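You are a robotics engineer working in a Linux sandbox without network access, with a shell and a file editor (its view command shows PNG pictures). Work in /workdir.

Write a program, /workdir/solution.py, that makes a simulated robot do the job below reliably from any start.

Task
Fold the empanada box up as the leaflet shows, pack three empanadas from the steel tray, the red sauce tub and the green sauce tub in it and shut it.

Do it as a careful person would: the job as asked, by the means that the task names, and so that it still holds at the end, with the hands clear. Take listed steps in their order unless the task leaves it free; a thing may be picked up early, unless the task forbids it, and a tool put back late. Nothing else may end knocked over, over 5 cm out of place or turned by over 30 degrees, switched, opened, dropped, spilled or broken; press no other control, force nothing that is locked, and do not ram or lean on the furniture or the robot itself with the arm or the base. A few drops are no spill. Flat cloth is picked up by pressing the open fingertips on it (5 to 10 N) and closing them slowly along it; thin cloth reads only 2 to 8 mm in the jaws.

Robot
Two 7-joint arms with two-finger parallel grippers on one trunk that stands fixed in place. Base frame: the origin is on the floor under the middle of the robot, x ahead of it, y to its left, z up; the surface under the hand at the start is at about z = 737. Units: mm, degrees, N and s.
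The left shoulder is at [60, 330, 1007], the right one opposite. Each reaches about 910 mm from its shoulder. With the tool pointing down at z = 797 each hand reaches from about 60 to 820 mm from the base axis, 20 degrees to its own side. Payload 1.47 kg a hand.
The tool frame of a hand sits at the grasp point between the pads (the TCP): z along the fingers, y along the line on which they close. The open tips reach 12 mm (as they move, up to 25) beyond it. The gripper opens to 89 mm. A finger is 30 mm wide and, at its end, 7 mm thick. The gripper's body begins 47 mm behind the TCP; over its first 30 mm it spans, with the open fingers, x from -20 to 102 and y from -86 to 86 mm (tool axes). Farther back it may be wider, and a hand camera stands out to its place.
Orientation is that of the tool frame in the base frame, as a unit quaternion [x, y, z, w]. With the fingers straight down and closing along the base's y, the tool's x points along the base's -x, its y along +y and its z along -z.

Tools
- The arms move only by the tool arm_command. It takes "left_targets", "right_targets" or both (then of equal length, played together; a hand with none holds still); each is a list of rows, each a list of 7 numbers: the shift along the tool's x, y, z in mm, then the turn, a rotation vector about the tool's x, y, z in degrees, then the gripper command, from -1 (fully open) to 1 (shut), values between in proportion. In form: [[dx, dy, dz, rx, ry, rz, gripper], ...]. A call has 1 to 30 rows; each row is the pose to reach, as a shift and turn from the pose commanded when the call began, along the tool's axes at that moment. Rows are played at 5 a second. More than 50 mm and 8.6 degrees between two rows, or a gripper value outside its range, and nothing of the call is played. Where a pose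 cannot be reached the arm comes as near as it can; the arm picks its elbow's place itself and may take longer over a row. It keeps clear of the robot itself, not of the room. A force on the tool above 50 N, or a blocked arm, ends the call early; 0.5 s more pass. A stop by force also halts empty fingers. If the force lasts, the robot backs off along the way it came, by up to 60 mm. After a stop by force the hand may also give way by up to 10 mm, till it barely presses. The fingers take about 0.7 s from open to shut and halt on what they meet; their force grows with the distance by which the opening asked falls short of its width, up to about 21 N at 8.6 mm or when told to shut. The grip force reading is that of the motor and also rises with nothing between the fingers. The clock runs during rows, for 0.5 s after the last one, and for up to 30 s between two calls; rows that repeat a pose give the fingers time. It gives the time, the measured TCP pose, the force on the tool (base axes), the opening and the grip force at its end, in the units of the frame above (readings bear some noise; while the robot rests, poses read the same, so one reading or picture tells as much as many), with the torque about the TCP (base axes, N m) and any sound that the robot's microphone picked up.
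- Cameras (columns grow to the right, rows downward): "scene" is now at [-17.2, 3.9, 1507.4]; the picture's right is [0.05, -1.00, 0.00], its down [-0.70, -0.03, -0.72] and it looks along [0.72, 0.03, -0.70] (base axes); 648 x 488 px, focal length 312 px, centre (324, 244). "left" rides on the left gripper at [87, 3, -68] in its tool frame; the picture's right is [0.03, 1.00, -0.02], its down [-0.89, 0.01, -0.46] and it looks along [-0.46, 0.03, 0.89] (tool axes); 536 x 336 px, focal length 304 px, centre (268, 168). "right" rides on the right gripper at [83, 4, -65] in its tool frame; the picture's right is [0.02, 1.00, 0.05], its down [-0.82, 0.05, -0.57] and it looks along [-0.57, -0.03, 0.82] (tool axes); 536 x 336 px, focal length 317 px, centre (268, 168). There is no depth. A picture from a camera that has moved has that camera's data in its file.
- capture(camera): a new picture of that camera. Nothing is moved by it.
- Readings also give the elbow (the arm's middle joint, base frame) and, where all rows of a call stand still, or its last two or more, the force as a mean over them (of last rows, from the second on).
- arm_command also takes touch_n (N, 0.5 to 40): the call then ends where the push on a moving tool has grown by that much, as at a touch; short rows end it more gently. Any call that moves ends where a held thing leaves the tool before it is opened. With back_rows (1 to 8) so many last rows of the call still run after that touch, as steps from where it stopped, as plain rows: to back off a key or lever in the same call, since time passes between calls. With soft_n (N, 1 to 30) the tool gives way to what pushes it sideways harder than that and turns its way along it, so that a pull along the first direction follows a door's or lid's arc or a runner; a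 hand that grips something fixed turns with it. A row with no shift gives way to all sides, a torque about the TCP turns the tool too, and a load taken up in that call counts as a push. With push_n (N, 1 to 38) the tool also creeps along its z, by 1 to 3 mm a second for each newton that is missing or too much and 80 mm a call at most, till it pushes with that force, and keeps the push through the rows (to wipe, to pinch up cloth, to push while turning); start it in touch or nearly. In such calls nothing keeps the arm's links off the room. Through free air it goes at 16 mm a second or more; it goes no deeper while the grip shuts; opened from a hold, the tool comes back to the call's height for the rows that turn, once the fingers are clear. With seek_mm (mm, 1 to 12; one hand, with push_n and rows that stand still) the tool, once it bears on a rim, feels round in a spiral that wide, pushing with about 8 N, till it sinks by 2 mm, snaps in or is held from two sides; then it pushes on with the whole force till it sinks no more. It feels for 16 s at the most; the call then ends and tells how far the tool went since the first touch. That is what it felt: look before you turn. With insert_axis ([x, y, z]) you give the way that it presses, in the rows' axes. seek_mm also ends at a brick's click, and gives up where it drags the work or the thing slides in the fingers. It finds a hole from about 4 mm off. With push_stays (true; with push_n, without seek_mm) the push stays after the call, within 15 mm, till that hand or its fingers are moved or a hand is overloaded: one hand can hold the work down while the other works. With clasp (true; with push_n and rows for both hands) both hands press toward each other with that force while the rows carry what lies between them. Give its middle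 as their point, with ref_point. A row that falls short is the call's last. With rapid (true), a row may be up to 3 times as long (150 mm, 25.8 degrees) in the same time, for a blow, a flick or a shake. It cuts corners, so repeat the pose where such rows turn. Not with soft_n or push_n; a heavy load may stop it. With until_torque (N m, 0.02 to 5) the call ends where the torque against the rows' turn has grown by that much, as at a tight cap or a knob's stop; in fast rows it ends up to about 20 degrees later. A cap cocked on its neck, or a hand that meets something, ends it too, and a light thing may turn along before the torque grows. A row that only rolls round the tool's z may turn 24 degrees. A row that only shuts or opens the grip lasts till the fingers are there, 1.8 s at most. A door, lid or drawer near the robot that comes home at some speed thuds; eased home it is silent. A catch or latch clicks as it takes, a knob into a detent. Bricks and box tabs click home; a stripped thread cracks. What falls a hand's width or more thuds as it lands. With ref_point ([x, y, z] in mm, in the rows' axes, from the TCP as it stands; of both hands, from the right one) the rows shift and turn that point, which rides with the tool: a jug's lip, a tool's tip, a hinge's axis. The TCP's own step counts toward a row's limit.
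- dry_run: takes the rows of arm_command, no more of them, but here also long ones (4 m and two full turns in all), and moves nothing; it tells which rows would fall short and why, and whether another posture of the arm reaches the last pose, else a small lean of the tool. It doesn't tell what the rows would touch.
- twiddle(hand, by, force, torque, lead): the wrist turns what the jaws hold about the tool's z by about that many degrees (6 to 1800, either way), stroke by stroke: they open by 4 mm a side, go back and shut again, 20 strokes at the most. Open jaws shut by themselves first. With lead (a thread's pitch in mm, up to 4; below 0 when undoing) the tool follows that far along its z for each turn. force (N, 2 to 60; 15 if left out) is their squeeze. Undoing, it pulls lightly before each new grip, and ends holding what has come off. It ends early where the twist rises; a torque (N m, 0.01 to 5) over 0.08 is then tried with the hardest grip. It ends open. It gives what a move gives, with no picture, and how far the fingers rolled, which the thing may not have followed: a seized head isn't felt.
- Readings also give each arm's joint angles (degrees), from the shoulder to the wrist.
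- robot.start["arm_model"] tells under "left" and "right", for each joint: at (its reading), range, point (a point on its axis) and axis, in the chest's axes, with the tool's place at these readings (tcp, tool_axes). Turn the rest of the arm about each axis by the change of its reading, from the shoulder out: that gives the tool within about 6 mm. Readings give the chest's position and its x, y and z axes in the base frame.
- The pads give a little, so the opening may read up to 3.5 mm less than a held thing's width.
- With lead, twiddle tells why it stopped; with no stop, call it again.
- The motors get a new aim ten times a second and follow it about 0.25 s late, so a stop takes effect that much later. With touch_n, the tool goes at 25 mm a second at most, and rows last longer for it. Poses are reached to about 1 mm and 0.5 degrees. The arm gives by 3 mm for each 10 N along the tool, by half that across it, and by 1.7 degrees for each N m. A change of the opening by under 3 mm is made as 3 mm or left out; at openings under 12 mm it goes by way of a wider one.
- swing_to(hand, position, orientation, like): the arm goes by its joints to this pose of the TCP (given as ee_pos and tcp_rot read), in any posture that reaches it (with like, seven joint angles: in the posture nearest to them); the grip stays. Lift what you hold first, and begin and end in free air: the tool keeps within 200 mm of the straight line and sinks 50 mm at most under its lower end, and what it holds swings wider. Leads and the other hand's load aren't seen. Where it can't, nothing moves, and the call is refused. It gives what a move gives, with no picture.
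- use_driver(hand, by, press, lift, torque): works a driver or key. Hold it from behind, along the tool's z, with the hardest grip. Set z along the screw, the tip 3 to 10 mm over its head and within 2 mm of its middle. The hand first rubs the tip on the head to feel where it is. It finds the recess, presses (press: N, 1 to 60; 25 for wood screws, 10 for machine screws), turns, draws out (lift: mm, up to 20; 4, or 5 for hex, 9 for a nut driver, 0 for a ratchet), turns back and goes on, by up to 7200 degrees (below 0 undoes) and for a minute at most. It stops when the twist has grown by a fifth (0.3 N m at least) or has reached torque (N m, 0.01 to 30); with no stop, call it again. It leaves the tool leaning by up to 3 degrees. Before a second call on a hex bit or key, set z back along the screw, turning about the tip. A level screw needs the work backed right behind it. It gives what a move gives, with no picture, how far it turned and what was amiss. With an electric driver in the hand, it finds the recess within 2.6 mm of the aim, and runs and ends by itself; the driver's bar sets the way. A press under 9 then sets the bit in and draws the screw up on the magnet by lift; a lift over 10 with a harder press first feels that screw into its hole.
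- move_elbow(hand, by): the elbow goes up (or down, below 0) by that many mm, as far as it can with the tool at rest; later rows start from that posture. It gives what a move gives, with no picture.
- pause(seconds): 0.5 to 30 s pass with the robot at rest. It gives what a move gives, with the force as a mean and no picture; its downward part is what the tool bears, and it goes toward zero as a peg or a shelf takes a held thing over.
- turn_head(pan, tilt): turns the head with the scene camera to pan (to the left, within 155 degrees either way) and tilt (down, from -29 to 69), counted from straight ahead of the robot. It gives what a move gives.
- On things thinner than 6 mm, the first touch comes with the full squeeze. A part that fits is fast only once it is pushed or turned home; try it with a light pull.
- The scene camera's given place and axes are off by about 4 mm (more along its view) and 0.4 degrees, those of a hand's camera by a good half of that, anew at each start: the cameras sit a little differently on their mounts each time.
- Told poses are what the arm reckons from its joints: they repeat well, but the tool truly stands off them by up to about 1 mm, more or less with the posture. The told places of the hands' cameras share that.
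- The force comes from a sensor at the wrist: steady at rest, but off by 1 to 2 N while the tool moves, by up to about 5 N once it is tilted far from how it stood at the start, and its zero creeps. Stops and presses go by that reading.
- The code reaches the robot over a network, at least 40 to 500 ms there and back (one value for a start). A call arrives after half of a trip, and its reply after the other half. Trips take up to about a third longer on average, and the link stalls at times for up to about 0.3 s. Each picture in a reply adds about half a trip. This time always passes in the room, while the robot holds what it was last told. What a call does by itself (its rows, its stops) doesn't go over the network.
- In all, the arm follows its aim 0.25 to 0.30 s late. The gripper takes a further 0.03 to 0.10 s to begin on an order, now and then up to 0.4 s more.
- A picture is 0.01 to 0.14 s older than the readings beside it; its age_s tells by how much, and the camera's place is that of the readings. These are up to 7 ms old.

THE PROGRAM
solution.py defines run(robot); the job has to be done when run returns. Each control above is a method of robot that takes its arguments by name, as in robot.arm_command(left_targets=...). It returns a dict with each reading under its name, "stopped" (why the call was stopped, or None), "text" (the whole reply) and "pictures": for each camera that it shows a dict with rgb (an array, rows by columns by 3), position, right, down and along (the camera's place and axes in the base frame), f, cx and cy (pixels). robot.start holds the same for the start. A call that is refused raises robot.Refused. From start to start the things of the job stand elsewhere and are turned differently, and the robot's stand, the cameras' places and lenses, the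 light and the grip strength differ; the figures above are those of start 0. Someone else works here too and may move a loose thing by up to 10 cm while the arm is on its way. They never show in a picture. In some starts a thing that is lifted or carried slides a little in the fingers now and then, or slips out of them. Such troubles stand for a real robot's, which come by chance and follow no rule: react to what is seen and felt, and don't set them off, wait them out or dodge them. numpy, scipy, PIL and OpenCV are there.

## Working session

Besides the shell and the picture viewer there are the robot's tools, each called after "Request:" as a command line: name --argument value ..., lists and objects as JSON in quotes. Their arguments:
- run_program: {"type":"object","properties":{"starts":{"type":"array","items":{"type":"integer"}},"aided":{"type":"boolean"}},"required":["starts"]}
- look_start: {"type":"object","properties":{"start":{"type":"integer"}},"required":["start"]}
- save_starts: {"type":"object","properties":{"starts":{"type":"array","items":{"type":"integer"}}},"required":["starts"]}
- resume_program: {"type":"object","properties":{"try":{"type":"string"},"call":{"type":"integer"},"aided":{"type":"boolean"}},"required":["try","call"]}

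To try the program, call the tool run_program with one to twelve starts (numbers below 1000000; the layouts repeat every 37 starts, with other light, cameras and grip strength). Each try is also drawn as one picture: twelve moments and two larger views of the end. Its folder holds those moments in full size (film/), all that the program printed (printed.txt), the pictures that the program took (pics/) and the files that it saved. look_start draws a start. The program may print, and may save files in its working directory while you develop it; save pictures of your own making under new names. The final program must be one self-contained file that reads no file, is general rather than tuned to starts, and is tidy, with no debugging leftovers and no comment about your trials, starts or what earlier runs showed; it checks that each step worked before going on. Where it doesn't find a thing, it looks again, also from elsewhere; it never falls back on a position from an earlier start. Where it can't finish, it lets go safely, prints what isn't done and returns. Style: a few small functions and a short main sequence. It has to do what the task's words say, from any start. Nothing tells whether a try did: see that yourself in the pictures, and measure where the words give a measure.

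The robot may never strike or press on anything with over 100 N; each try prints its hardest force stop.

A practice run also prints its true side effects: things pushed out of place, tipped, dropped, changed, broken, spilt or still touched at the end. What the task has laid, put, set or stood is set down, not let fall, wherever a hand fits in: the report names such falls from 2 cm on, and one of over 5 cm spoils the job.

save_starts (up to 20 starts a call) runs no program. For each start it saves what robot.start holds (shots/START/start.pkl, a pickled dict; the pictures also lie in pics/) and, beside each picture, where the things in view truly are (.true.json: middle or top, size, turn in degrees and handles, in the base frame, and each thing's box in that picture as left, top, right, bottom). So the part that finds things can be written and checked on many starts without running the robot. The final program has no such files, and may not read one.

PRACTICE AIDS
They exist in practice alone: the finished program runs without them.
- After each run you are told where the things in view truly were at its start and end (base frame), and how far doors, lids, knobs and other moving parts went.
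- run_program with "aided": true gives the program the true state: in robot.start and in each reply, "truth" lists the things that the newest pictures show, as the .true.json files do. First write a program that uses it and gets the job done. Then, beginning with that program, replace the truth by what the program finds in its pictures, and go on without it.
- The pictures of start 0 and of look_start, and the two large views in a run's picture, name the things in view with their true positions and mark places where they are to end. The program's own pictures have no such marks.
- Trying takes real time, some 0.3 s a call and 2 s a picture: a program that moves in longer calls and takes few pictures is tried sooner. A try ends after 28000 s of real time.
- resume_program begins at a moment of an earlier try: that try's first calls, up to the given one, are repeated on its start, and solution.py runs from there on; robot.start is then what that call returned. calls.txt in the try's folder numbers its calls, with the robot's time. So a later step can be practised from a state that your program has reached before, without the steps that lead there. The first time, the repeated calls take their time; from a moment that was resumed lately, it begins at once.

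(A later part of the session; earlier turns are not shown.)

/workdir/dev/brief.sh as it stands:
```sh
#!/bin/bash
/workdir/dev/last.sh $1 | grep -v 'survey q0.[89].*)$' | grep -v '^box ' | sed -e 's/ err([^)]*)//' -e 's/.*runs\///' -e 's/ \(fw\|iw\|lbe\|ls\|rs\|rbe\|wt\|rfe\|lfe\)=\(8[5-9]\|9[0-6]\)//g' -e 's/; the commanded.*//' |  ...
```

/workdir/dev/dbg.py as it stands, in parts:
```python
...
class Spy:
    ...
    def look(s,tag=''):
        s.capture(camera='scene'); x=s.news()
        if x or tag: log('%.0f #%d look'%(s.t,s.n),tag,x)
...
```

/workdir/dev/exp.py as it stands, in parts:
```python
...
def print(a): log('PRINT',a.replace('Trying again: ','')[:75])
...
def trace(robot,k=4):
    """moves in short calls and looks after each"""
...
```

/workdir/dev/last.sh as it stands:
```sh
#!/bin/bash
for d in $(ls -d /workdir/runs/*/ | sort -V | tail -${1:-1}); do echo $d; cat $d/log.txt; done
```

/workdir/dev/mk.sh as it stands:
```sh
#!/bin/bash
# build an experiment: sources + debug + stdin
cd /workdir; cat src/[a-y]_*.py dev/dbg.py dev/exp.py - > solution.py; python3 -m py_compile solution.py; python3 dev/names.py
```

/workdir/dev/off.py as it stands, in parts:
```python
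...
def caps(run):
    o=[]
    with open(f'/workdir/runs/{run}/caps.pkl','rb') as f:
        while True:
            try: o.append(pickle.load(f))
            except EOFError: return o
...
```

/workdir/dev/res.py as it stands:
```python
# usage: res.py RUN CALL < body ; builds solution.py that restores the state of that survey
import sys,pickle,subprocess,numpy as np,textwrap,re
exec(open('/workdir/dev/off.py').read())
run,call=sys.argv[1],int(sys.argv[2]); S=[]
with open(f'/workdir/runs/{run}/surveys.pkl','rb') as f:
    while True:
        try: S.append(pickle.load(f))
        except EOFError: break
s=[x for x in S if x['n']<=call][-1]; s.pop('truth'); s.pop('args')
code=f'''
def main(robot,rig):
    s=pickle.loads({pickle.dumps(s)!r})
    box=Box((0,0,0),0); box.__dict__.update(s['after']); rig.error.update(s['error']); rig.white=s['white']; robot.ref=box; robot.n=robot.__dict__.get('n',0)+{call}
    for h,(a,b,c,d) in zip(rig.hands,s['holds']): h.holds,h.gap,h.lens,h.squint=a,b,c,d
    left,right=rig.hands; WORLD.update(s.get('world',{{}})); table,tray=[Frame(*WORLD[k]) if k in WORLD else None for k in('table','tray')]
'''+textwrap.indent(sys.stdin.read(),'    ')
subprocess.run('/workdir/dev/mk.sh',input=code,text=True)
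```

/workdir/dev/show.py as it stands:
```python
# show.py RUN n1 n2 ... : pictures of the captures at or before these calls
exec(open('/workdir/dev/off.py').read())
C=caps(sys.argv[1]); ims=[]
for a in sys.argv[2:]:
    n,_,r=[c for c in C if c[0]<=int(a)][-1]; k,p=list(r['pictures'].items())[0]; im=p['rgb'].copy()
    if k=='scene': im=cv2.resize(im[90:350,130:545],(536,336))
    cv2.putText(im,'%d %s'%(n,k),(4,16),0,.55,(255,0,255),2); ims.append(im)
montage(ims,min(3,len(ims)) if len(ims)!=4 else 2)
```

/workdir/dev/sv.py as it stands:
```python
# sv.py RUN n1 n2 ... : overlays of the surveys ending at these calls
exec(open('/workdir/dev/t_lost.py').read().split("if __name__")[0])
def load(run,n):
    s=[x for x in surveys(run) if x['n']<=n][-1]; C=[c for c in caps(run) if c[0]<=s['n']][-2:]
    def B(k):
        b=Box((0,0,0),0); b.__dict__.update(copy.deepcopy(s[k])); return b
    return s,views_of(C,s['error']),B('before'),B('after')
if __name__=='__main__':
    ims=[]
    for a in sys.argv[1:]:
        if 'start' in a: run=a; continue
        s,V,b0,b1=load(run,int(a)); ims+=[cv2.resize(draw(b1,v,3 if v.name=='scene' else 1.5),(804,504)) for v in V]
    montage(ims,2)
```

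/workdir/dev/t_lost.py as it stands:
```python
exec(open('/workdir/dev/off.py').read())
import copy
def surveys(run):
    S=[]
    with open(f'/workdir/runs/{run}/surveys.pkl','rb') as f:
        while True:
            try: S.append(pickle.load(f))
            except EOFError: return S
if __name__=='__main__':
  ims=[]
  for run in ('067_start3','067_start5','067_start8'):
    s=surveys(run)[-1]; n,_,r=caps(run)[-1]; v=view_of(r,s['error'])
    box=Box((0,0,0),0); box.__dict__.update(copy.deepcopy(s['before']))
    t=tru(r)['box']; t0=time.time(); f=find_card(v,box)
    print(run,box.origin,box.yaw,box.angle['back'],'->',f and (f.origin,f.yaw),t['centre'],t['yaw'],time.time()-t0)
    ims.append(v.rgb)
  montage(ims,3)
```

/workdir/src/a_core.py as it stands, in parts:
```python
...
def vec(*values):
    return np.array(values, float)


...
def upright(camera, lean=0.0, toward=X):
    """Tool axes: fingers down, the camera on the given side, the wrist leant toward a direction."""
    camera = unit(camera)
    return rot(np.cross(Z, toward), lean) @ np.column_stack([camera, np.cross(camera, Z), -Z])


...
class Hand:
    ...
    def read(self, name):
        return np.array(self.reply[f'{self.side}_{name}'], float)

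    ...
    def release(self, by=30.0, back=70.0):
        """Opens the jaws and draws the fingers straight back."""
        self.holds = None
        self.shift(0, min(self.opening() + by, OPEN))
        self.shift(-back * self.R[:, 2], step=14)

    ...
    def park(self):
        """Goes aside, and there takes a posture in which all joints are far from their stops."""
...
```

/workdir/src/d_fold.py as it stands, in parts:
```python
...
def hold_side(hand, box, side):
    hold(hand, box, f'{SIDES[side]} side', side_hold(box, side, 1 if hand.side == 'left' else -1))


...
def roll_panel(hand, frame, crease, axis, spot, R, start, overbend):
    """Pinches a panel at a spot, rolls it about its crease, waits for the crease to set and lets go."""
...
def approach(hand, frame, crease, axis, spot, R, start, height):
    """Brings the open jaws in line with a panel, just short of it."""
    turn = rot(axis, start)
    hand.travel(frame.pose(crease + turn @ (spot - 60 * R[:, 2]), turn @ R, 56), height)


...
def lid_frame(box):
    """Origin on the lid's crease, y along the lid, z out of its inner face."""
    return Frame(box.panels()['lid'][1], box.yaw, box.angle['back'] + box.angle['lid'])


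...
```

Request:
run_program --starts '[1,5,7,9,10,11]' --aided true

```text
start 1: the program ran to its end; ended at 1026 s after 499 calls; force stops 0; side effects: none; picture: runs/071_start1/film.png
truly, at the start (base frame, mm): empanada box middle [519.0, 191.0, 740.0], turned -44.0 degrees; empanada middle [506.0, -228.0, 758.0], turned 58.0 degrees; empanada box inside top [520.0, 192.0, 741.0], turned -44.0 degrees; empanada middle [398.0, -142.0, 758.0], turned 60.0 degrees; empanada middle [438.0, -202.0, 758.0], turned 51.0 degrees; sauce tub middle [597.0, -226.0, 757.0], turned -89.0 degrees; sauce tub middle [534.0, -298.0, 757.0], turned 111.0 degrees; steel tray middle [475.0, -204.0, 745.0], turned 56.0 degrees; empanada box wall top middle [408.0, 77.0, 740.0], turned to -0.0 degrees (shut 90.0, open 0.0); empanada box front wall middle [429.0, 99.0, 740.0], turned to -0.0 degrees (shut 90.0, open 0.0); empanada box left front ear middle [335.0, 193.0, 740.0], turned to -0.0 degrees (shut 90.0, open 0.0); empanada box inner wall middle [386.0, 56.0, 740.0], turned to -0.0 degrees (shut 90.0, open 0.0); empanada box left side middle [424.0, 284.0, 740.0], turned to 0.0 degrees (shut 90.0, open 0.0); empanada box right front ear middle [525.0, 7.0, 740.0], turned to -0.0 degrees (shut 90.0, open 0.0); empanada box right side middle [614.0, 98.0, 740.0], turned to 0.0 degrees (shut 90.0, open 0.0); empanada box back wall middle [609.0, 283.0, 740.0], turned to -0.0 degrees (shut 90.0, open 0.0)
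truly, at the end (base frame, mm): empanada box middle [419.0, 101.0, 740.0], turned -10.0 degrees; empanada box inside top [419.0, 102.0, 741.0], turned -10.0 degrees; empanada middle [354.0, 84.0, 756.0], turned -103.0 degrees
truly, parts that move: empanada box wall top turns from 90 (shut) to 0 (open) degrees: -0 at the start, -3.5 to 88.4 on the way, 85.6 at the end; empanada box front wall turns from 90 (shut) to 0 (open) degrees: -0 at the start, -10.3 to 90.5 on the way, 89.5 at the end; empanada box left front ear turns from 90 (shut) to 0 (open) degrees: -0 at the start, -29.6 to 148.3 on the way, 89.6 at the end; empanada box inner wall turns from 90 (shut) to 0 (open) degrees: -0 at the start, -2.8 to 104.5 on the way, 93.6 at the end; empanada box left side turns from 90 (shut) to 0 (open) degrees: 0 at the start, 0 to 150.7 on the way, 90.3 at the end; empanada box right front ear turns from 90 (shut) to 0 (open) degrees: -0 at the start, -3.7 to 148.9 on the way, 89.6 at the end; empanada box right side turns from 90 (shut) to 0 (open) degrees: 0 at the start, -0.1 to 144 on the way, 90 at the end; empanada box back wall turns from 90 (shut) to 0 (open) degrees: -0 at the start, -4.4 to 90.4 on the way, 87.9 at the end

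start 5: the program ran to its end; ended at 521 s after 256 calls; force stops 0; side effects: none; picture: runs/071_start5/film.png
truly, at the start (base frame, mm): empanada box middle [426.0, 419.0, 734.0], turned -11.0 degrees; empanada middle [517.0, -15.0, 753.0], turned -134.0 degrees; empanada box inside top [426.0, 420.0, 735.0], turned -11.0 degrees; empanada middle [467.0, 32.0, 753.0], turned -128.0 degrees; empanada middle [568.0, -61.0, 753.0], turned -127.0 degrees; sauce tub middle [419.0, 91.0, 753.0], turned 116.0 degrees; sauce tub middle [383.0, 29.0, 753.0], turned -111.0 degrees; steel tray middle [494.0, 5.0, 739.0], turned -130.0 degrees; empanada box front wall middle [403.0, 308.0, 734.0], turned to -0.0 degrees (shut 90.0, open 0.0); empanada box back wall middle [448.0, 529.0, 734.0], turned to -0.0 degrees (shut 90.0, open 0.0); empanada box left side middle [288.0, 447.0, 734.0], turned to 0.0 degrees (shut 90.0, open 0.0); empanada box wall top middle [398.0, 282.0, 734.0], turned to -0.0 degrees (shut 90.0, open 0.0); empanada box right side middle [563.0, 391.0, 734.0], turned to 0.0 degrees (shut 90.0, open 0.0); empanada box inner wall middle [393.0, 256.0, 734.0], turned to -0.0 degrees (shut 90.0, open 0.0); empanada box left front ear middle [265.0, 332.0, 734.0], turned to -0.0 degrees (shut 90.0, open 0.0); empanada box left back ear middle [311.0, 556.0, 734.0], turned to 0.0 degrees (shut 90.0, open 0.0)
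truly, at the end (base frame, mm): empanada box middle [357.0, 387.0, 734.0], turned 10.0 degrees; empanada middle [517.0, -15.0, 753.0], turned -134.0 degrees; empanada box inside top [357.0, 388.0, 735.0], turned 10.0 degrees; empanada middle [467.0, 32.0, 753.0], turned -128.0 degrees; empanada middle [568.0, -61.0, 753.0], turned -127.0 degrees; sauce tub middle [419.0, 91.0, 753.0], turned 116.0 degrees; sauce tub middle [383.0, 29.0, 753.0], turned -111.0 degrees; empanada box right back ear middle [452.0, 518.0, 758.0], turned to -1.4 degrees (shut 90.0, open 0.0); empanada box back wall middle [337.0, 498.0, 734.0], turned to -0.0 degrees (shut 90.0, open 0.0); empanada box lid middle [318.0, 606.0, 734.0], turned to 0.0 degrees (shut 90.0, open 0.0); empanada box right lid wing middle [447.0, 632.0, 734.0], turned to 0.3 degrees (shut 90.0, open 0.0); empanada box right side middle [471.0, 408.0, 758.0], turned to 90.2 degrees (shut 90.0, open 0.0); empanada box left back ear middle [218.0, 476.0, 758.0], turned to -12.6 degrees (shut 90.0, open 0.0); empanada box lid flap middle [300.0, 709.0, 734.0], turned to 1.3 degrees (shut 90.0, open 0.0); empanada box wall top middle [372.0, 303.0, 783.0], turned to 86.6 degrees (shut 90.0, open 0.0); empanada box left side middle [243.0, 367.0, 758.0], turned to 89.7 degrees (shut 90.0, open 0.0)
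truly, parts that move: empanada box front wall turns from 90 (shut) to 0 (open) degrees: -0 at the start, -11.3 to 90.6 on the way, 89.4 at the end; empanada box back wall turns from 90 (shut) to 0 (open) degrees: -0 at the start, -0.9 to 10 on the way, -0 at the end; empanada box left side turns from 90 (shut) to 0 (open) degrees: 0 at the start, 0 to 149.9 on the way, 89.7 at the end; empanada box wall top turns from 90 (shut) to 0 (open) degrees: -0 at the start, -5 to 102.1 on the way, 86.6 at the end; empanada box right side turns from 90 (shut) to 0 (open) degrees: 0 at the start, 0 to 144.1 on the way, 90.2 at the end; empanada box inner wall turns from 90 (shut) to 0 (open) degrees: -0 at the start, -4.3 to 106.1 on the way, 92.5 at the end; empanada box left front ear turns from 90 (shut) to 0 (open) degrees: -0 at the start, -27.7 to 147.7 on the way, 89.6 at the end; empanada box left back ear turns from 90 (shut) to 0 (open) degrees: 0 at the start, -27.7 to 0 on the way, -12.6 at the end

start 7: the program ran to its end; ended at 1090 s after 481 calls; force stops 0; side effects: none; picture: runs/071_start7/film.png
truly, at the start (base frame, mm): empanada box middle [500.0, 195.0, 747.0], turned 11.0 degrees; empanada middle [410.0, -200.0, 764.0], turned 94.0 degrees; empanada box inside top [500.0, 197.0, 748.0], turned 11.0 degrees; empanada middle [547.0, -161.0, 764.0], turned 98.0 degrees; empanada middle [476.0, -152.0, 764.0], turned 100.0 degrees; sauce tub middle [595.0, -85.0, 764.0], turned -119.0 degrees; sauce tub middle [626.0, -155.0, 764.0], turned -92.0 degrees; steel tray middle [508.0, -161.0, 752.0], turned 105.0 degrees; empanada box left side middle [372.0, 170.0, 747.0], turned to 0.0 degrees (shut 90.0, open 0.0); empanada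 box left front ear middle [396.0, 48.0, 747.0], turned to -0.0 degrees (shut 90.0, open 0.0); empanada box front wall middle [525.0, 71.0, 747.0], turned to -0.0 degrees (shut 90.0, open 0.0); empanada box wall top middle [530.0, 42.0, 747.0], turned to -0.0 degrees (shut 90.0, open 0.0); empanada box inner wall middle [536.0, 12.0, 747.0], turned to -0.0 degrees (shut 90.0, open 0.0); empanada box left back ear middle [348.0, 293.0, 747.0], turned to 0.0 degrees (shut 90.0, open 0.0); empanada box back wall middle [476.0, 319.0, 747.0], turned to -0.0 degrees (shut 90.0, open 0.0); empanada box right front ear middle [652.0, 98.0, 747.0], turned to -0.0 degrees (shut 90.0, open 0.0)
truly, at the end (base frame, mm): empanada box middle [392.0, 78.0, 747.0], turned 1.0 degrees; empanada box inside top [392.0, 80.0, 748.0], turned 1.0 degrees; empanada middle [331.0, 51.0, 762.0], turned -91.0 degrees
truly, parts that move: empanada box left side turns from 90 (shut) to 0 (open) degrees: 0 at the start, 0 to 150.5 on the way, 90.1 at the end; empanada box left front ear turns from 90 (shut) to 0 (open) degrees: -0 at the start, -29.1 to 150.6 on the way, 89.6 at the end; empanada box front wall turns from 90 (shut) to 0 (open) degrees: -0 at the start, -10.9 to 90.5 on the way, 89.5 at the end; empanada box wall top turns from 90 (shut) to 0 (open) degrees: -0 at the start, -3.7 to 93.5 on the way, 86.6 at the end; empanada box inner wall turns from 90 (shut) to 0 (open) degrees: -0 at the start, -3 to 102.2 on the way, 92.7 at the end; empanada box left back ear turns from 90 (shut) to 0 (open) degrees: 0 at the start, -29 to 153.6 on the way, 89.5 at the end; empanada box back wall turns from 90 (shut) to 0 (open) degrees: -0 at the start, -4.7 to 90.5 on the way, 87.9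 at the end; empanada box right front ear turns from 90 (shut) to 0 (open) degrees: -0 at the start, -3.7 to 147.3 on the way, 89.6 at the end

start 9: the program ran to its end; ended at 947 s after 478 calls; force stops 0; side effects: none; picture: runs/071_start9/film.png
truly, at the start (base frame, mm): empanada box middle [463.0, 118.0, 749.0], turned 13.0 degrees; empanada middle [510.0, -246.0, 767.0], turned -75.0 degrees; empanada box inside top [463.0, 119.0, 750.0], turned 13.0 degrees; empanada middle [360.0, -240.0, 767.0], turned 115.0 degrees; empanada middle [439.0, -236.0, 767.0], turned -89.0 degrees; sauce tub middle [556.0, -195.0, 768.0], turned -93.0 degrees; sauce tub middle [587.0, -260.0, 768.0], turned -104.0 degrees; empanada box front wall middle [493.0, -10.0, 749.0], turned to -0.0 degrees (shut 90.0, open 0.0); empanada box left side middle [331.0, 87.0, 749.0], turned to 0.0 degrees (shut 90.0, open 0.0); steel tray middle [468.0, -244.0, 754.0], turned 93.0 degrees; empanada box wall top middle [500.0, -40.0, 749.0], turned to -0.0 degrees (shut 90.0, open 0.0); empanada box right side middle [595.0, 148.0, 749.0], turned to 0.0 degrees (shut 90.0, open 0.0); empanada box back wall middle [434.0, 245.0, 749.0], turned to -0.0 degrees (shut 90.0, open 0.0); empanada box left front ear middle [361.0, -40.0, 749.0], turned to -0.0 degrees (shut 90.0, open 0.0); empanada box inner wall middle [507.0, -70.0, 749.0], turned to -0.0 degrees (shut 90.0, open 0.0); empanada box right front ear middle [625.0, 22.0, 749.0], turned to -0.0 degrees (shut 90.0, open 0.0)
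truly, at the end (base frame, mm): empanada box middle [383.0, 76.0, 749.0], turned -2.0 degrees; empanada box inside top [383.0, 77.0, 750.0], turned -2.0 degrees
truly, parts that move: empanada box front wall turns from 90 (shut) to 0 (open) degrees: -0 at the start, -10.8 to 90.4 on the way, 89.5 at the end; empanada box left side turns from 90 (shut) to 0 (open) degrees: 0 at the start, 0 to 150.3 on the way, 90.1 at the end; empanada box wall top turns from 90 (shut) to 0 (open) degrees: -0 at the start, -3.4 to 89.1 on the way, 86.6 at the end; empanada box right side turns from 90 (shut) to 0 (open) degrees: 0 at the start, 0 to 143.9 on the way, 90.2 at the end; empanada box back wall turns from 90 (shut) to 0 (open) degrees: -0 at the start, -4.8 to 90.4 on the way, 87.9 at the end; empanada box left front ear turns from 90 (shut) to 0 (open) degrees: -0 at the start, -27.7 to 148.4 on the way, 89.6 at the end; empanada box inner wall turns from 90 (shut) to 0 (open) degrees: -0 at the start, -2.7 to 104 on the way, 92.6 at the end; empanada box right front ear turns from 90 (shut) to 0 (open) degrees: -0 at the start, -3.8 to 147.8 on the way, 89.6 at the end

start 10: the program ran to its end; ended at 826 s after 394 calls; force stops 0; side effects: none; picture: runs/071_start10/film.png
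truly, at the start (base frame, mm): empanada box middle [554.0, 119.0, 736.0], turned 35.0 degrees; empanada middle [544.0, -217.0, 755.0], turned 22.0 degrees; empanada box inside top [554.0, 120.0, 737.0], turned 35.0 degrees; empanada middle [570.0, -280.0, 754.0], turned 11.0 degrees; empanada middle [520.0, -154.0, 755.0], turned 3.0 degrees; sauce tub middle [601.0, -355.0, 755.0], turned 22.0 degrees; sauce tub middle [513.0, -369.0, 755.0], turned -97.0 degrees; empanada box left side middle [435.0, 36.0, 736.0], turned to 0.1 degrees (shut 90.0, open 0.0); steel tray middle [557.0, -247.0, 742.0], turned 8.0 degrees; empanada box left front ear middle [505.0, -64.0, 736.0], turned to -0.0 degrees (shut 90.0, open 0.0); empanada box left back ear middle [367.0, 134.0, 736.0], turned to 0.0 degrees (shut 90.0, open 0.0); empanada box front wall middle [624.0, 19.0, 736.0], turned to -0.0 degrees (shut 90.0, open 0.0); empanada box back wall middle [485.0, 219.0, 736.0], turned to 0.0 degrees (shut 90.0, open 0.0); empanada box wall top middle [642.0, -6.0, 736.0], turned to -0.0 degrees (shut 90.0, open 0.0); empanada box inner wall middle [659.0, -32.0, 736.0], turned to 0.0 degrees (shut 90.0, open 0.0); empanada box left lid wing middle [303.0, 240.0, 735.0], turned to -0.0 degrees (shut 90.0, open 0.0)
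truly, at the end (base frame, mm): empanada box middle [518.0, 451.0, 736.0], turned 45.0 degrees; empanada middle [543.0, -217.0, 753.0], turned 22.0 degrees; empanada box inside top [518.0, 452.0, 737.0], turned 45.0 degrees; empanada middle [570.0, -279.0, 753.0], turned 12.0 degrees; empanada middle [519.0, -154.0, 753.0], turned 4.0 degrees; sauce tub middle [600.0, -354.0, 755.0], turned 22.0 degrees; sauce tub middle [513.0, -369.0, 755.0], turned -96.0 degrees; empanada box lid flap middle [335.0, 634.0, 926.0], turned to -31.9 degrees (shut 90.0, open 0.0); empanada box lid middle [384.0, 585.0, 840.0], turned to 27.8 degrees (shut 90.0, open 0.0); empanada box left lid wing middle [317.0, 492.0, 856.0], turned to 90.5 degrees (shut 90.0, open 0.0); empanada box right lid wing middle [477.0, 653.0, 855.0], turned to 89.4 degrees (shut 90.0, open 0.0); empanada box left back ear middle [393.0, 453.0, 764.0], turned to 90.0 degrees (shut 90.0, open 0.0); empanada box back wall middle [435.0, 534.0, 750.0], turned to 30.1 degrees (shut 90.0, open 0.0); empanada box right back ear middle [516.0, 577.0, 764.0], turned to 89.0 degrees (shut 90.0, open 0.0); empanada box left side middle [436.0, 368.0, 765.0], turned to 89.9 degrees (shut 90.0, open 0.0); empanada box right side middle [601.0, 533.0, 764.0], turned to 90.1 degrees (shut 90.0, open 0.0)
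truly, parts that move: empanada box left side turns from 90 (shut) to 0 (open) degrees: 0.1 at the start, 0.1 to 154.5 on the way, 89.9 at the end; empanada box left front ear turns from 90 (shut) to 0 (open) degrees: -0 at the start, -46.5 to 147 on the way, 89.6 at the end; empanada box left back ear turns from 90 (shut) to 0 (open) degrees: 0 at the start, -46.5 to 154.2 on the way, 90 at the end; empanada box front wall turns from 90 (shut) to 0 (open) degrees: -0 at the start, -9.3 to 90.4 on the way, 89.6 at the end; empanada box back wall turns from 90 (shut) to 0 (open) degrees: 0 at the start, -3.9 to 90.5 on the way, 30.1 at the end; empanada box wall top turns from 90 (shut) to 0 (open) degrees: -0 at the start, -3.1 to 98.1 on the way, 94.7 at the end; empanada box inner wall turns from 90 (shut) to 0 (open) degrees: 0 at the start, -2.5 to 104.9 on the way, 84.6 at the end; empanada box left lid wing turns from 90 (shut) to 0 (open) degrees: -0 at the start, -0 to 154.7 on the way, 90.5 at the end

start 11: the program ran to its end; ended at 1110 s after 548 calls; force stops 0; side effects: none; picture: runs/071_start11/film.png
truly, at the start (base frame, mm): empanada box middle [549.0, 159.0, 739.0], turned -10.0 degrees; empanada middle [404.0, -149.0, 755.0], turned -109.0 degrees; empanada box inside top [549.0, 160.0, 740.0], turned -10.0 degrees; empanada middle [478.0, -117.0, 755.0], turned -91.0 degrees; empanada middle [325.0, -151.0, 755.0], turned 94.0 degrees; sauce tub middle [542.0, -190.0, 757.0], turned 36.0 degrees; sauce tub middle [556.0, -89.0, 757.0], turned -178.0 degrees; steel tray middle [431.0, -140.0, 743.0], turned 88.0 degrees; empanada box left side middle [412.0, 184.0, 739.0], turned to 0.0 degrees (shut 90.0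, open 0.0); empanada box left front ear middle [392.0, 69.0, 739.0], turned to -0.0 degrees (shut 90.0, open 0.0); empanada box front wall middle [529.0, 47.0, 739.0], turned to -0.0 degrees (shut 90.0, open 0.0); empanada box wall top middle [524.0, 19.0, 739.0], turned to -0.0 degrees (shut 90.0, open 0.0); empanada box left back ear middle [433.0, 296.0, 739.0], turned to 0.0 degrees (shut 90.0, open 0.0); empanada box inner wall middle [519.0, -9.0, 739.0], turned to -0.0 degrees (shut 90.0, open 0.0); empanada box back wall middle [570.0, 272.0, 739.0], turned to -0.0 degrees (shut 90.0, open 0.0); empanada box right side middle [686.0, 134.0, 739.0], turned to 0.0 degrees (shut 90.0, open 0.0)
truly, at the end (base frame, mm): empanada box middle [431.0, 99.0, 739.0], turned -10.0 degrees; empanada middle [496.0, 70.0, 754.0], turned 77.0 degrees; empanada box inside top [431.0, 100.0, 740.0], turned -10.0 degrees; sauce tub middle [415.0, 100.0, 755.0], turned 116.0 degrees; sauce tub middle [437.0, 50.0, 755.0], turned -97.0 degrees
truly, parts that move: empanada box left side turns from 90 (shut) to 0 (open) degrees: 0 at the start, 0 to 150.2 on the way, 89.8 at the end; empanada box left front ear turns from 90 (shut) to 0 (open) degrees: -0 at the start, -28.1 to 147.1 on the way, 89.6 at the end; empanada box front wall turns from 90 (shut) to 0 (open) degrees: -0 at the start, -10.3 to 90.5 on the way, 89.5 at the end; empanada box wall top turns from 90 (shut) to 0 (open) degrees: -0 at the start, -4.5 to 96.4 on the way, 87.5 at the end; empanada box left back ear turns from 90 (shut) to 0 (open) degrees: 0 at the start, -28.2 to 151 on the way, 89.5 at the end; empanada box inner wall turns from 90 (shut) to 0 (open) degrees: -0 at the start, -3.8 to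 99.7 on the way, 91.7 at the end; empanada box back wall turns from 90 (shut) to 0 (open) degrees: -0 at the start, -3.1 to 90.5 on the way, 87.7 at the end; empanada box right side turns from 90 (shut) to 0 (open) degrees: 0 at the start, 0 to 144.1 on the way, 90.2 at the end
```

```bash
cd /workdir && dev/brief.sh 6
```

```text
071_start1/
#45 LOST 3.9,8.0
525 #237 survey q0.89 at(402,100,-10) back=37/38
698 #315 survey q0.91 at(419,97,-10) lid=30/31
773 #361 r 77.3,-298.6,26.3 F 0.8,-0.7,1.7 g53 row 2 (right hand): the held thing left the tool
870 #419 r 229.0,-292.1,40.7 F 0.2,-0.3,0.1 g44 row 1 (right hand): the held thing left the tool
1009 #487 survey q1.00 at(419,101,-10) back=90/88 lid=87/93
1026 #499 look end bw=88 box(419,101,740)y-10 t0 l=93 lf=87
pinches 2.0 2.0 2.0 6.2 6.6 6.2 2.0 2.0 2.0 2.0 6.6 3N (1) 4N (1) 5N (1) 15N (0) 15N (1)
071_start5/
323 #156 r 0.5,-76.3,39.8 F 0.2,0.3,-0.1 g24 row 8 (right hand): the held thing left the tool
#178 SHORT left fold_walls>fold>fold_ear>travel aim [147. 492. 773.] off [ 1.  1. 30.] 0.0 J [-175.  118.   93.  151.  -63.  121.  -89.] wrist 309
PRINT the left hand could not go on: it fell short.
#197 SHORT left fold_walls>fold>fold_ear>travel aim [148. 493. 773.] off [ 1.  1. 22.] 0.0 J [-175.  118.   91.  150.  -64.  120.  -90.] wrist 310
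PRINT the left hand could not go on: it fell short.
#216 SHORT left fold_walls>fold>fold_ear>travel aim [146. 494. 773.] off [ 2.  1. 24.] 0.0 J [-175.  118.   92.  150.  -64.  120.  -90.] wrist 311
PRINT the left hand could not go on: it fell short.
#223 SHORT right __exit__>attempt>let_go>park aim [ 384. -372. 1076.] off [ -12.  648. -141.] 34.0 J [ 63.  78.   1.  -4.  -1. 106.  54.] wrist 454
#234 SHORT left fold_walls>fold>fold_ear>travel aim [146. 495. 773.] off [ 1.  2. 23.] 0.0 J [-175.  118.   92.  150.  -64.  121.  -90.] wrist 311
PRINT the left hand could not go on: it fell short.
PRINT The box is not folded, packed or shut: the near back ear did not stay folde
521 #256 look end box(357,387,734)y10 t0 lbe=-13 lf=1 rbe=-1
pinches 2.1 2.1 2.1 6.5 6.8 6.8 6.5 6.8
071_start7/
506 #194 survey q0.93 at(391,76,1) back=38/39 lid=33/32
658 #255 survey q0.91 at(399,77,-6) back=35/35
#345 take empanada room 50.6,0.0 tip -0.6,-13.8,11.7 row 14  -0.4,-0.2,0.1
PRINT a finger did not get down beside the empanada.
1070 #469 survey q0.96 at(392,78,1) back=89/88 lid=89/93
1089 #481 look end bw=88 box(392,78,747)y1 t0 llw=92 l=93 lf=87 rlw=93
pinches 2.1 2.1 2.1 6.3 6.7 6.3 2.1 2.1 2.1 2.1 6.7 3N (1) 5N (0) 4N (0) 14N (0) 14N (-0)
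071_start9/
437 #194 survey q0.90 at(386,73,-2) back=36/? lid=31/30
450 #202 survey q0.90 at(423,71,-2) back=35/35
634 #293 r 137.0,-316.0,27.1 F 0.0,0.0,0.6 g52 row 2 (right hand): the held thing left the tool
#342 SHORT right look_closely>food_under>hover>travel aim [ 305. -252.  875.] off [15. -1. 17.] 1.0 J [-147.   63.  154.  180.  -36.   42.   23.] wrist 187
#343 take empanada room 52.4,0.0 tip 0.2,-11.9,13.2 row 13  0.2,-0.3,0.1
PRINT a finger did not get down beside the empanada.
#365 SHORT right look_closely>food_under>hover>travel aim [ 311. -249.  875.] off [14. -0. 18.] 1.0 J [-144.   61.  152.  178.  -39.   41.   25.] wrist 192
930 #466 survey q0.99 at(383,76,-2) back=89/88 lid=89/93
947 #478 look end bw=88 box(383,76,749)y-2 t0 l=93 lf=87 rlw=92
pinches 2.0 2.0 2.0 6.5 6.5 6.8 2.0 2.0 2.0 2.0 6.8 3N (1) 3N (1) 3N (0) 13N (1) 12N (1)
071_start10/
513 #221 survey q0.89 at(486,81,-10) back=41/41 lid=32/33
527 #229 survey q0.90 at(474,83,-3) back=38/38
PRINT the left hand did not get hold of the panel.
#281 LOST 2.3,6.9
670 #298 survey q0.69 at(530,223,18) back=34/30 lid=35/27 flap=32/-32
PRINT the left hand did not get hold of the panel.
#317 LOST 1.7,7.1
730 #334 survey q0.71 at(541,372,36) flap=23/-32
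PRINT the left hand did not get hold of the panel.
#353 LOST 1.7,7.9
786 #370 survey q0.79 at(518,451,45) flap=29/-32
#372 SHORT right fold_flap>hold_side>hold>travel aim [470. 335. 849.] off [ -4. -43.  19.] 9.0 J [ 34.  88.  98.  21. -55.  86. -72.] wrist 760
PRINT the right hand could not go on: it fell short.
#374 SHORT right attempt>let_go>release>shift aim [499. 257. 919.] off [-14.  14. -24.] 1.0 J [ 32.  85.  93.  20. -49.  88. -73.] wrist 729
816 #385 survey q0.87 at(518,451,45) flap=28/-32
PRINT The box is not folded, packed or shut: the flap did not stay folded.
826 #394 look end bw=30 box(518,451,736)y45 t0 llw=90 l=28 lf=-32 rlw=89
pinches 2.1 2.1 2.1 6.5 6.8 6.5 2.1 2.1 2.1 0.0 2.1 0.0 2.1 0.0
071_start11/
454 #194 survey q0.91 at(412,101,-11) back=45/?
590 #250 survey q0.90 at(411,101,-11) back=44/44
630 #272 survey q0.90 at(431,99,-11) lid=32/32
656 #288 r 85.8,-204.6,26.9 F -0.6,-0.7,2.4 g49 row 2 (right hand): the held thing left the tool
#339 SHORT right look_closely>food_under>hover>travel aim [ 287. -175.  865.] off [19.  2. 26.] 1.0 J [-136.   56.  157.  181.  -35.   29.   21.] wrist 176
#340 take empanada room 52.8,0.0 tip 0.2,-11.5,12.9 row 13  -0.1,-0.5,0.3
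PRINT a finger did not get down beside the empanada.
#363 SHORT right look_closely>food_under>hover>travel aim [ 292. -173.  865.] off [19.  2. 26.] 1.0 J [-135.   54.  156.  180.  -38.   28.   23.] wrist 180
#364 take empanada room 53.2,0.0 tip -1.0,-11.0,12.2 row 13  -0.1,-0.3,0.4
PRINT a finger did not get down beside the empanada.
#387 SHORT right look_closely>food_under>hover>travel aim [ 296. -172.  865.] off [17.  2. 24.] 1.0 J [-133.   53.  152.  179.  -42.   28.   27.] wrist 184
#388 take empanada room 53.2,2.4 tip 0.8,-10.1,13.9 row 12  -0.2,-0.5,0.6
PRINT a finger did not get down beside the empanada.
#411 SHORT right look_closely>food_under>hover>travel aim [ 300. -171.  865.] off [ 9.  1. 16.] 1.0 J [-137.   51.  157.  181.  -36.   24.   22.] wrist 188
#412 take empanada room 53.0,6.6 tip 0.0,-7.8,13.5 row 12  -0.4,-0.4,0.6
PRINT a finger did not get down beside the empanada.
#435 SHORT right look_closely>food_under>hover>travel aim [ 304. -171.  865.] off [10.  1. 16.] 1.0 J [-134.   50.  153.  179.  -42.   24.   27.] wrist 191
1092 #536 survey q0.94 at(431,99,-10) back=90/88 lid=88/93
1109 #548 look end bw=88 box(431,99,739)y-10 t0 llw=90 l=93 lf=87 rlw=91
pinches 2.1 2.1 2.1 6.3 6.9 6.3 2.1 2.1 2.1 2.1 6.9 4N (1) 3N (1) 3N (1) 13N (1) 14N (1)
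```

```bash
cd /workdir && python3 - <<'E'
exec(open('/workdir/dev/t_food.py').read())
for k in (1,7,9,10,11):
  run='071_start%d'%k; o=[]
  for s in surveys(run):
    if s['args'][0] in(170,80) and s['after']['angle']['back']>10:
        a=s['after']['angle']; T=s['truth']
        o.append('#%d '%s['n']+' '.join('%.0f/%s'%(a[n],round(T[t]['now']) if t in T else '?') for n,t in(('back','back wall'),('lid','lid'),('flap','lid flap'))))
  print(k,' | '.join(o))
E
python3 dev/sv.py 071_start10 262 298; sed -n 261,283p runs/071_start10/calls.txt | tr '\n' ' '
```

```text
1 #237 37/38 31/? 0/1 | #256 36/37 33/? -34/-31 | #272 35/? 34/? -36/-32 | #293 36/37 32/? 55/56 | #303 37/? 32/? 54/56
7 #194 38/39 33/32 0/1 | #202 38/39 33/32 0/1 | #218 37/39 33/30 -32/-31 | #234 36/? 33/? -35/-32 | #255 35/35 33/? 55/56 | #265 35/35 33/32 55/56
9 #194 36/? 31/30 0/1 | #202 35/35 30/? 0/1 | #218 35/? 31/? -32/-31 | #234 35/? 31/? -35/-32 | #255 35/36 30/? 55/56 | #265 36/36 29/29 54/56
10 #221 41/41 32/33 0/1 | #229 38/38 31/32 0/1 | #245 36/37 33/? -34/-32 | #261 36/38 34/? -36/-32 | #298 34/30 35/27 32/-32 | #334 31/30 34/28 23/-32 | #370 27/30 35/28 29/-32 | #385 27/30 31/28 28/-32
11 #194 45/? 32/? 0/1 | #213 43/? 33/? -31/-30 | #229 43/? 32/? -32/-30 | #250 44/44 32/? 54/55 | #260 44/? 31/? 54/55
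261 607.8 s capture 262 611.5 s arm_command 263 613.2 s arm_command 264 617.0 s arm_command 265 618.4 s arm_command 266 619.8 s arm_command 267 623.1 s arm_command 268 625.0 s swing_to 269 627.8 s arm_command 270 629.2 s arm_command 271 630.7 s arm_command 272 632.1 s arm_command 273 633.3 s arm_command 274 635.1 s arm_command 275 636.2 s arm_command 276 638.2 s arm_command 277 641.0 s arm_command 278 642.0 s swing_to 279 646.8 s arm_command 280 647.8 s arm_command 281 649.9 s swing_to 282 652.5 s arm_command 283 653.5 s arm_command 
```

View /workdir/pics/a.png

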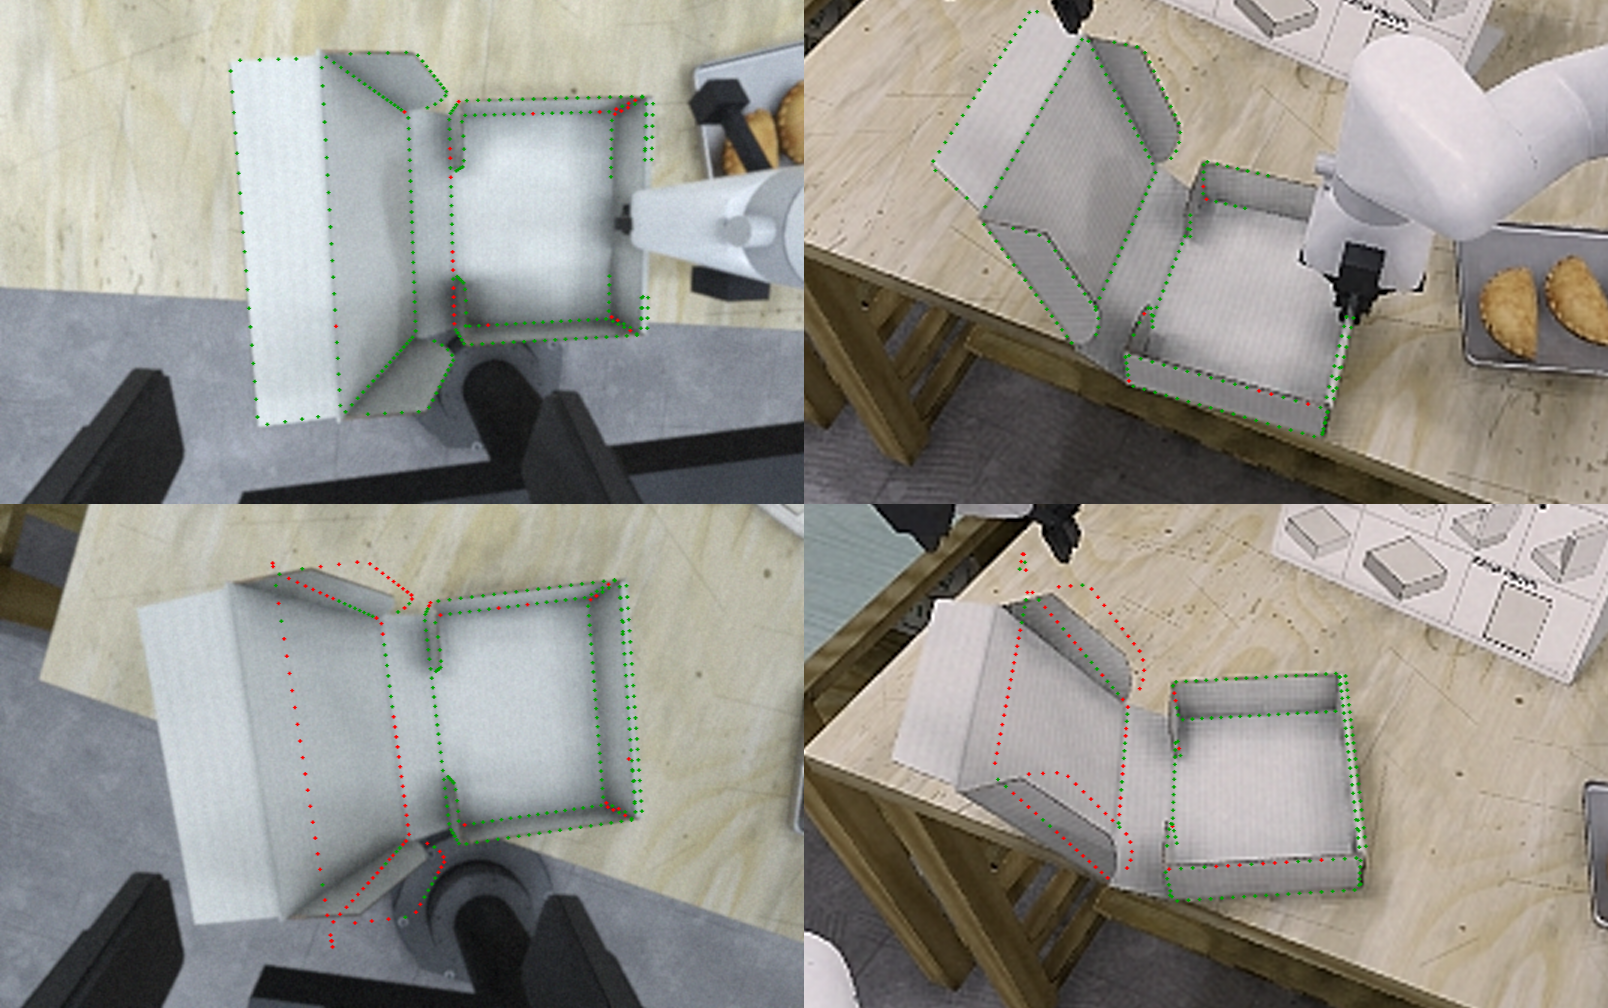

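```bash
cd /workdir && python3 dev/res.py 071_start10 261 <<'E'
hinge = lid_frame(box), vec(25, box.D - 7, 0), X, (box.H - 30) * Y, upright(X, 90, Y), box.angle['flap']
robot.look('a'); right.release(); robot.look('released')
hold_side(right, box, -1); robot.look('held')
left.park(); robot.look('parked')
approach(left, *hinge, box.origin[2] + 340); robot.look('near'); robot.capture(camera='left')
trace(robot,2)
roll_panel(left,*hinge,96)
E
```

```text
(no output)
```

Request:
resume_program --try "071_start10" --call 261 --aided true

```text
start 10: the program ran to its end; ended at 633 s after 27 calls; force stops 0; side effects: eb box left side is still touched; picture: runs/072_start10/film.png
truly, at the start (base frame, mm): empanada box middle [554.0, 119.0, 736.0], turned 35.0 degrees; empanada middle [544.0, -217.0, 755.0], turned 22.0 degrees; empanada box inside top [554.0, 120.0, 737.0], turned 35.0 degrees; empanada middle [570.0, -280.0, 754.0], turned 11.0 degrees; empanada middle [520.0, -154.0, 755.0], turned 3.0 degrees; sauce tub middle [601.0, -355.0, 755.0], turned 22.0 degrees; sauce tub middle [513.0, -369.0, 755.0], turned -97.0 degrees; empanada box left side middle [435.0, 36.0, 736.0], turned to 0.1 degrees (shut 90.0, open 0.0); steel tray middle [557.0, -247.0, 742.0], turned 8.0 degrees; empanada box left front ear middle [505.0, -64.0, 736.0], turned to -0.0 degrees (shut 90.0, open 0.0); empanada box left back ear middle [367.0, 134.0, 736.0], turned to 0.0 degrees (shut 90.0, open 0.0); empanada box front wall middle [624.0, 19.0, 736.0], turned to -0.0 degrees (shut 90.0, open 0.0); empanada box back wall middle [485.0, 219.0, 736.0], turned to 0.0 degrees (shut 90.0, open 0.0); empanada box wall top middle [642.0, -6.0,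 736.0], turned to -0.0 degrees (shut 90.0, open 0.0); empanada box inner wall middle [659.0, -32.0, 736.0], turned to 0.0 degrees (shut 90.0, open 0.0); empanada box left lid wing middle [303.0, 240.0, 735.0], turned to -0.0 degrees (shut 90.0, open 0.0)
truly, at the end (base frame, mm): empanada box middle [477.0, 85.0, 736.0], turned -4.0 degrees; empanada middle [543.0, -217.0, 753.0], turned 22.0 degrees; empanada box inside top [477.0, 86.0, 737.0], turned -4.0 degrees; empanada middle [570.0, -279.0, 753.0], turned 12.0 degrees; empanada middle [519.0, -154.0, 753.0], turned 4.0 degrees; sauce tub middle [600.0, -354.0, 755.0], turned 22.0 degrees; sauce tub middle [513.0, -369.0, 755.0], turned -96.0 degrees; empanada box lid flap middle [493.0, 347.0, 924.0], turned to -31.5 degrees (shut 90.0, open 0.0); empanada box left side middle [360.0, 93.0, 765.0], turned to 89.8 degrees (shut 90.0, open 0.0); empanada box inner wall middle [471.0, -2.0, 764.0], turned to 83.0 degrees (shut 90.0, open 0.0); empanada box wall top middle [471.0, -5.0, 793.0], turned to 96.3 degrees (shut 90.0, open 0.0); empanada box lid middle [489.0, 276.0, 839.0], turned to 26.9 degrees (shut 90.0, open 0.0); empanada box left back ear middle [395.0, 180.0, 764.0], turned to 91.3 degrees (shut 90.0, open 0.0); empanada box right lid wing middle [600.0, 251.0, 855.0], turned to 91.8 degrees (shut 90.0, open 0.0); empanada box left lid wing middle [375.0, 265.0, 855.0], turned to 90.9 degrees (shut 90.0, open 0.0); empanada box right front ear middle [556.0, -10.0, 764.0], turned to 89.6 degrees (shut 90.0, open 0.0)
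truly, parts that move: empanada box left side turns from 90 (shut) to 0 (open) degrees: 0.1 at the start, 0.1 to 153 on the way, 89.8 at the end; empanada box left front ear turns from 90 (shut) to 0 (open) degrees: -0 at the start, -40 to 148.5 on the way, 89.6 at the end; empanada box left back ear turns from 90 (shut) to 0 (open) degrees: 0 at the start, -39.9 to 156.1 on the way, 91.3 at the end; empanada box front wall turns from 90 (shut) to 0 (open) degrees: -0 at the start, -9.8 to 90.4 on the way, 89.6 at the end; empanada box back wall turns from 90 (shut) to 0 (open) degrees: 0 at the start, -3.9 to 90.5 on the way, 30.1 at the end; empanada box wall top turns from 90 (shut) to 0 (open) degrees: -0 at the start, -3.2 to 97.2 on the way, 96.3 at the end; empanada box inner wall turns from 90 (shut) to 0 (open) degrees: 0 at the start, -2.6 to 101.9 on the way, 83 at the end; empanada box left lid wing turns from 90 (shut) to 0 (open) degrees: -0 at the start, -0.3 to 154.1 on the way, 90.9 at the end
```

```bash
cd /workdir && dev/brief.sh 1 | head -24; python3 - <<'E'
exec(open('/workdir/dev/off.py').read())
import subprocess
subprocess.run(['python3','dev/show.py','072_start10']+[str(c[0]) for c in caps('072_start10')[4:10]])
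E
```

```text
072_start10/
605 #265 look a bw=38 box(473,83,736)y-3 t0 lf=-32
609 #268 look released bw=32 box(480,93,736)y-2 t0
616 #272 look held bw=30 box(477,85,736)y-4 t0 iw=83 llw=91 l=28 wt=97
620 #275 look parked l=27
626 #278 look near rlw=92
628 #280 l 26.1,267.5,244.6 F 0.2,0.5,1.5 g56  
630 #282 l 26.4,243.9,228.8 F 0.2,0.6,1.3 g56  
631 #284 l 26.3,243.7,228.6 F 0.2,0.5,1.5 g0  
#285 FAIL main:1516 > roll_panel:932 > pinch:1474 > pinch:210 Failed('the left hand did not get hold of the panel')
left [515. 325. 963.] J [-90.  59.  87. 115.  -3.  68.  -4.] F [0.2 0.5 1.5]
right [356.  42. 782.] J [-27.  48.  65. 150.   4. -18. -71.] F [ 0.6  1.  -0.2]
631 #288 look end 
pinches 2.1 0.0
```

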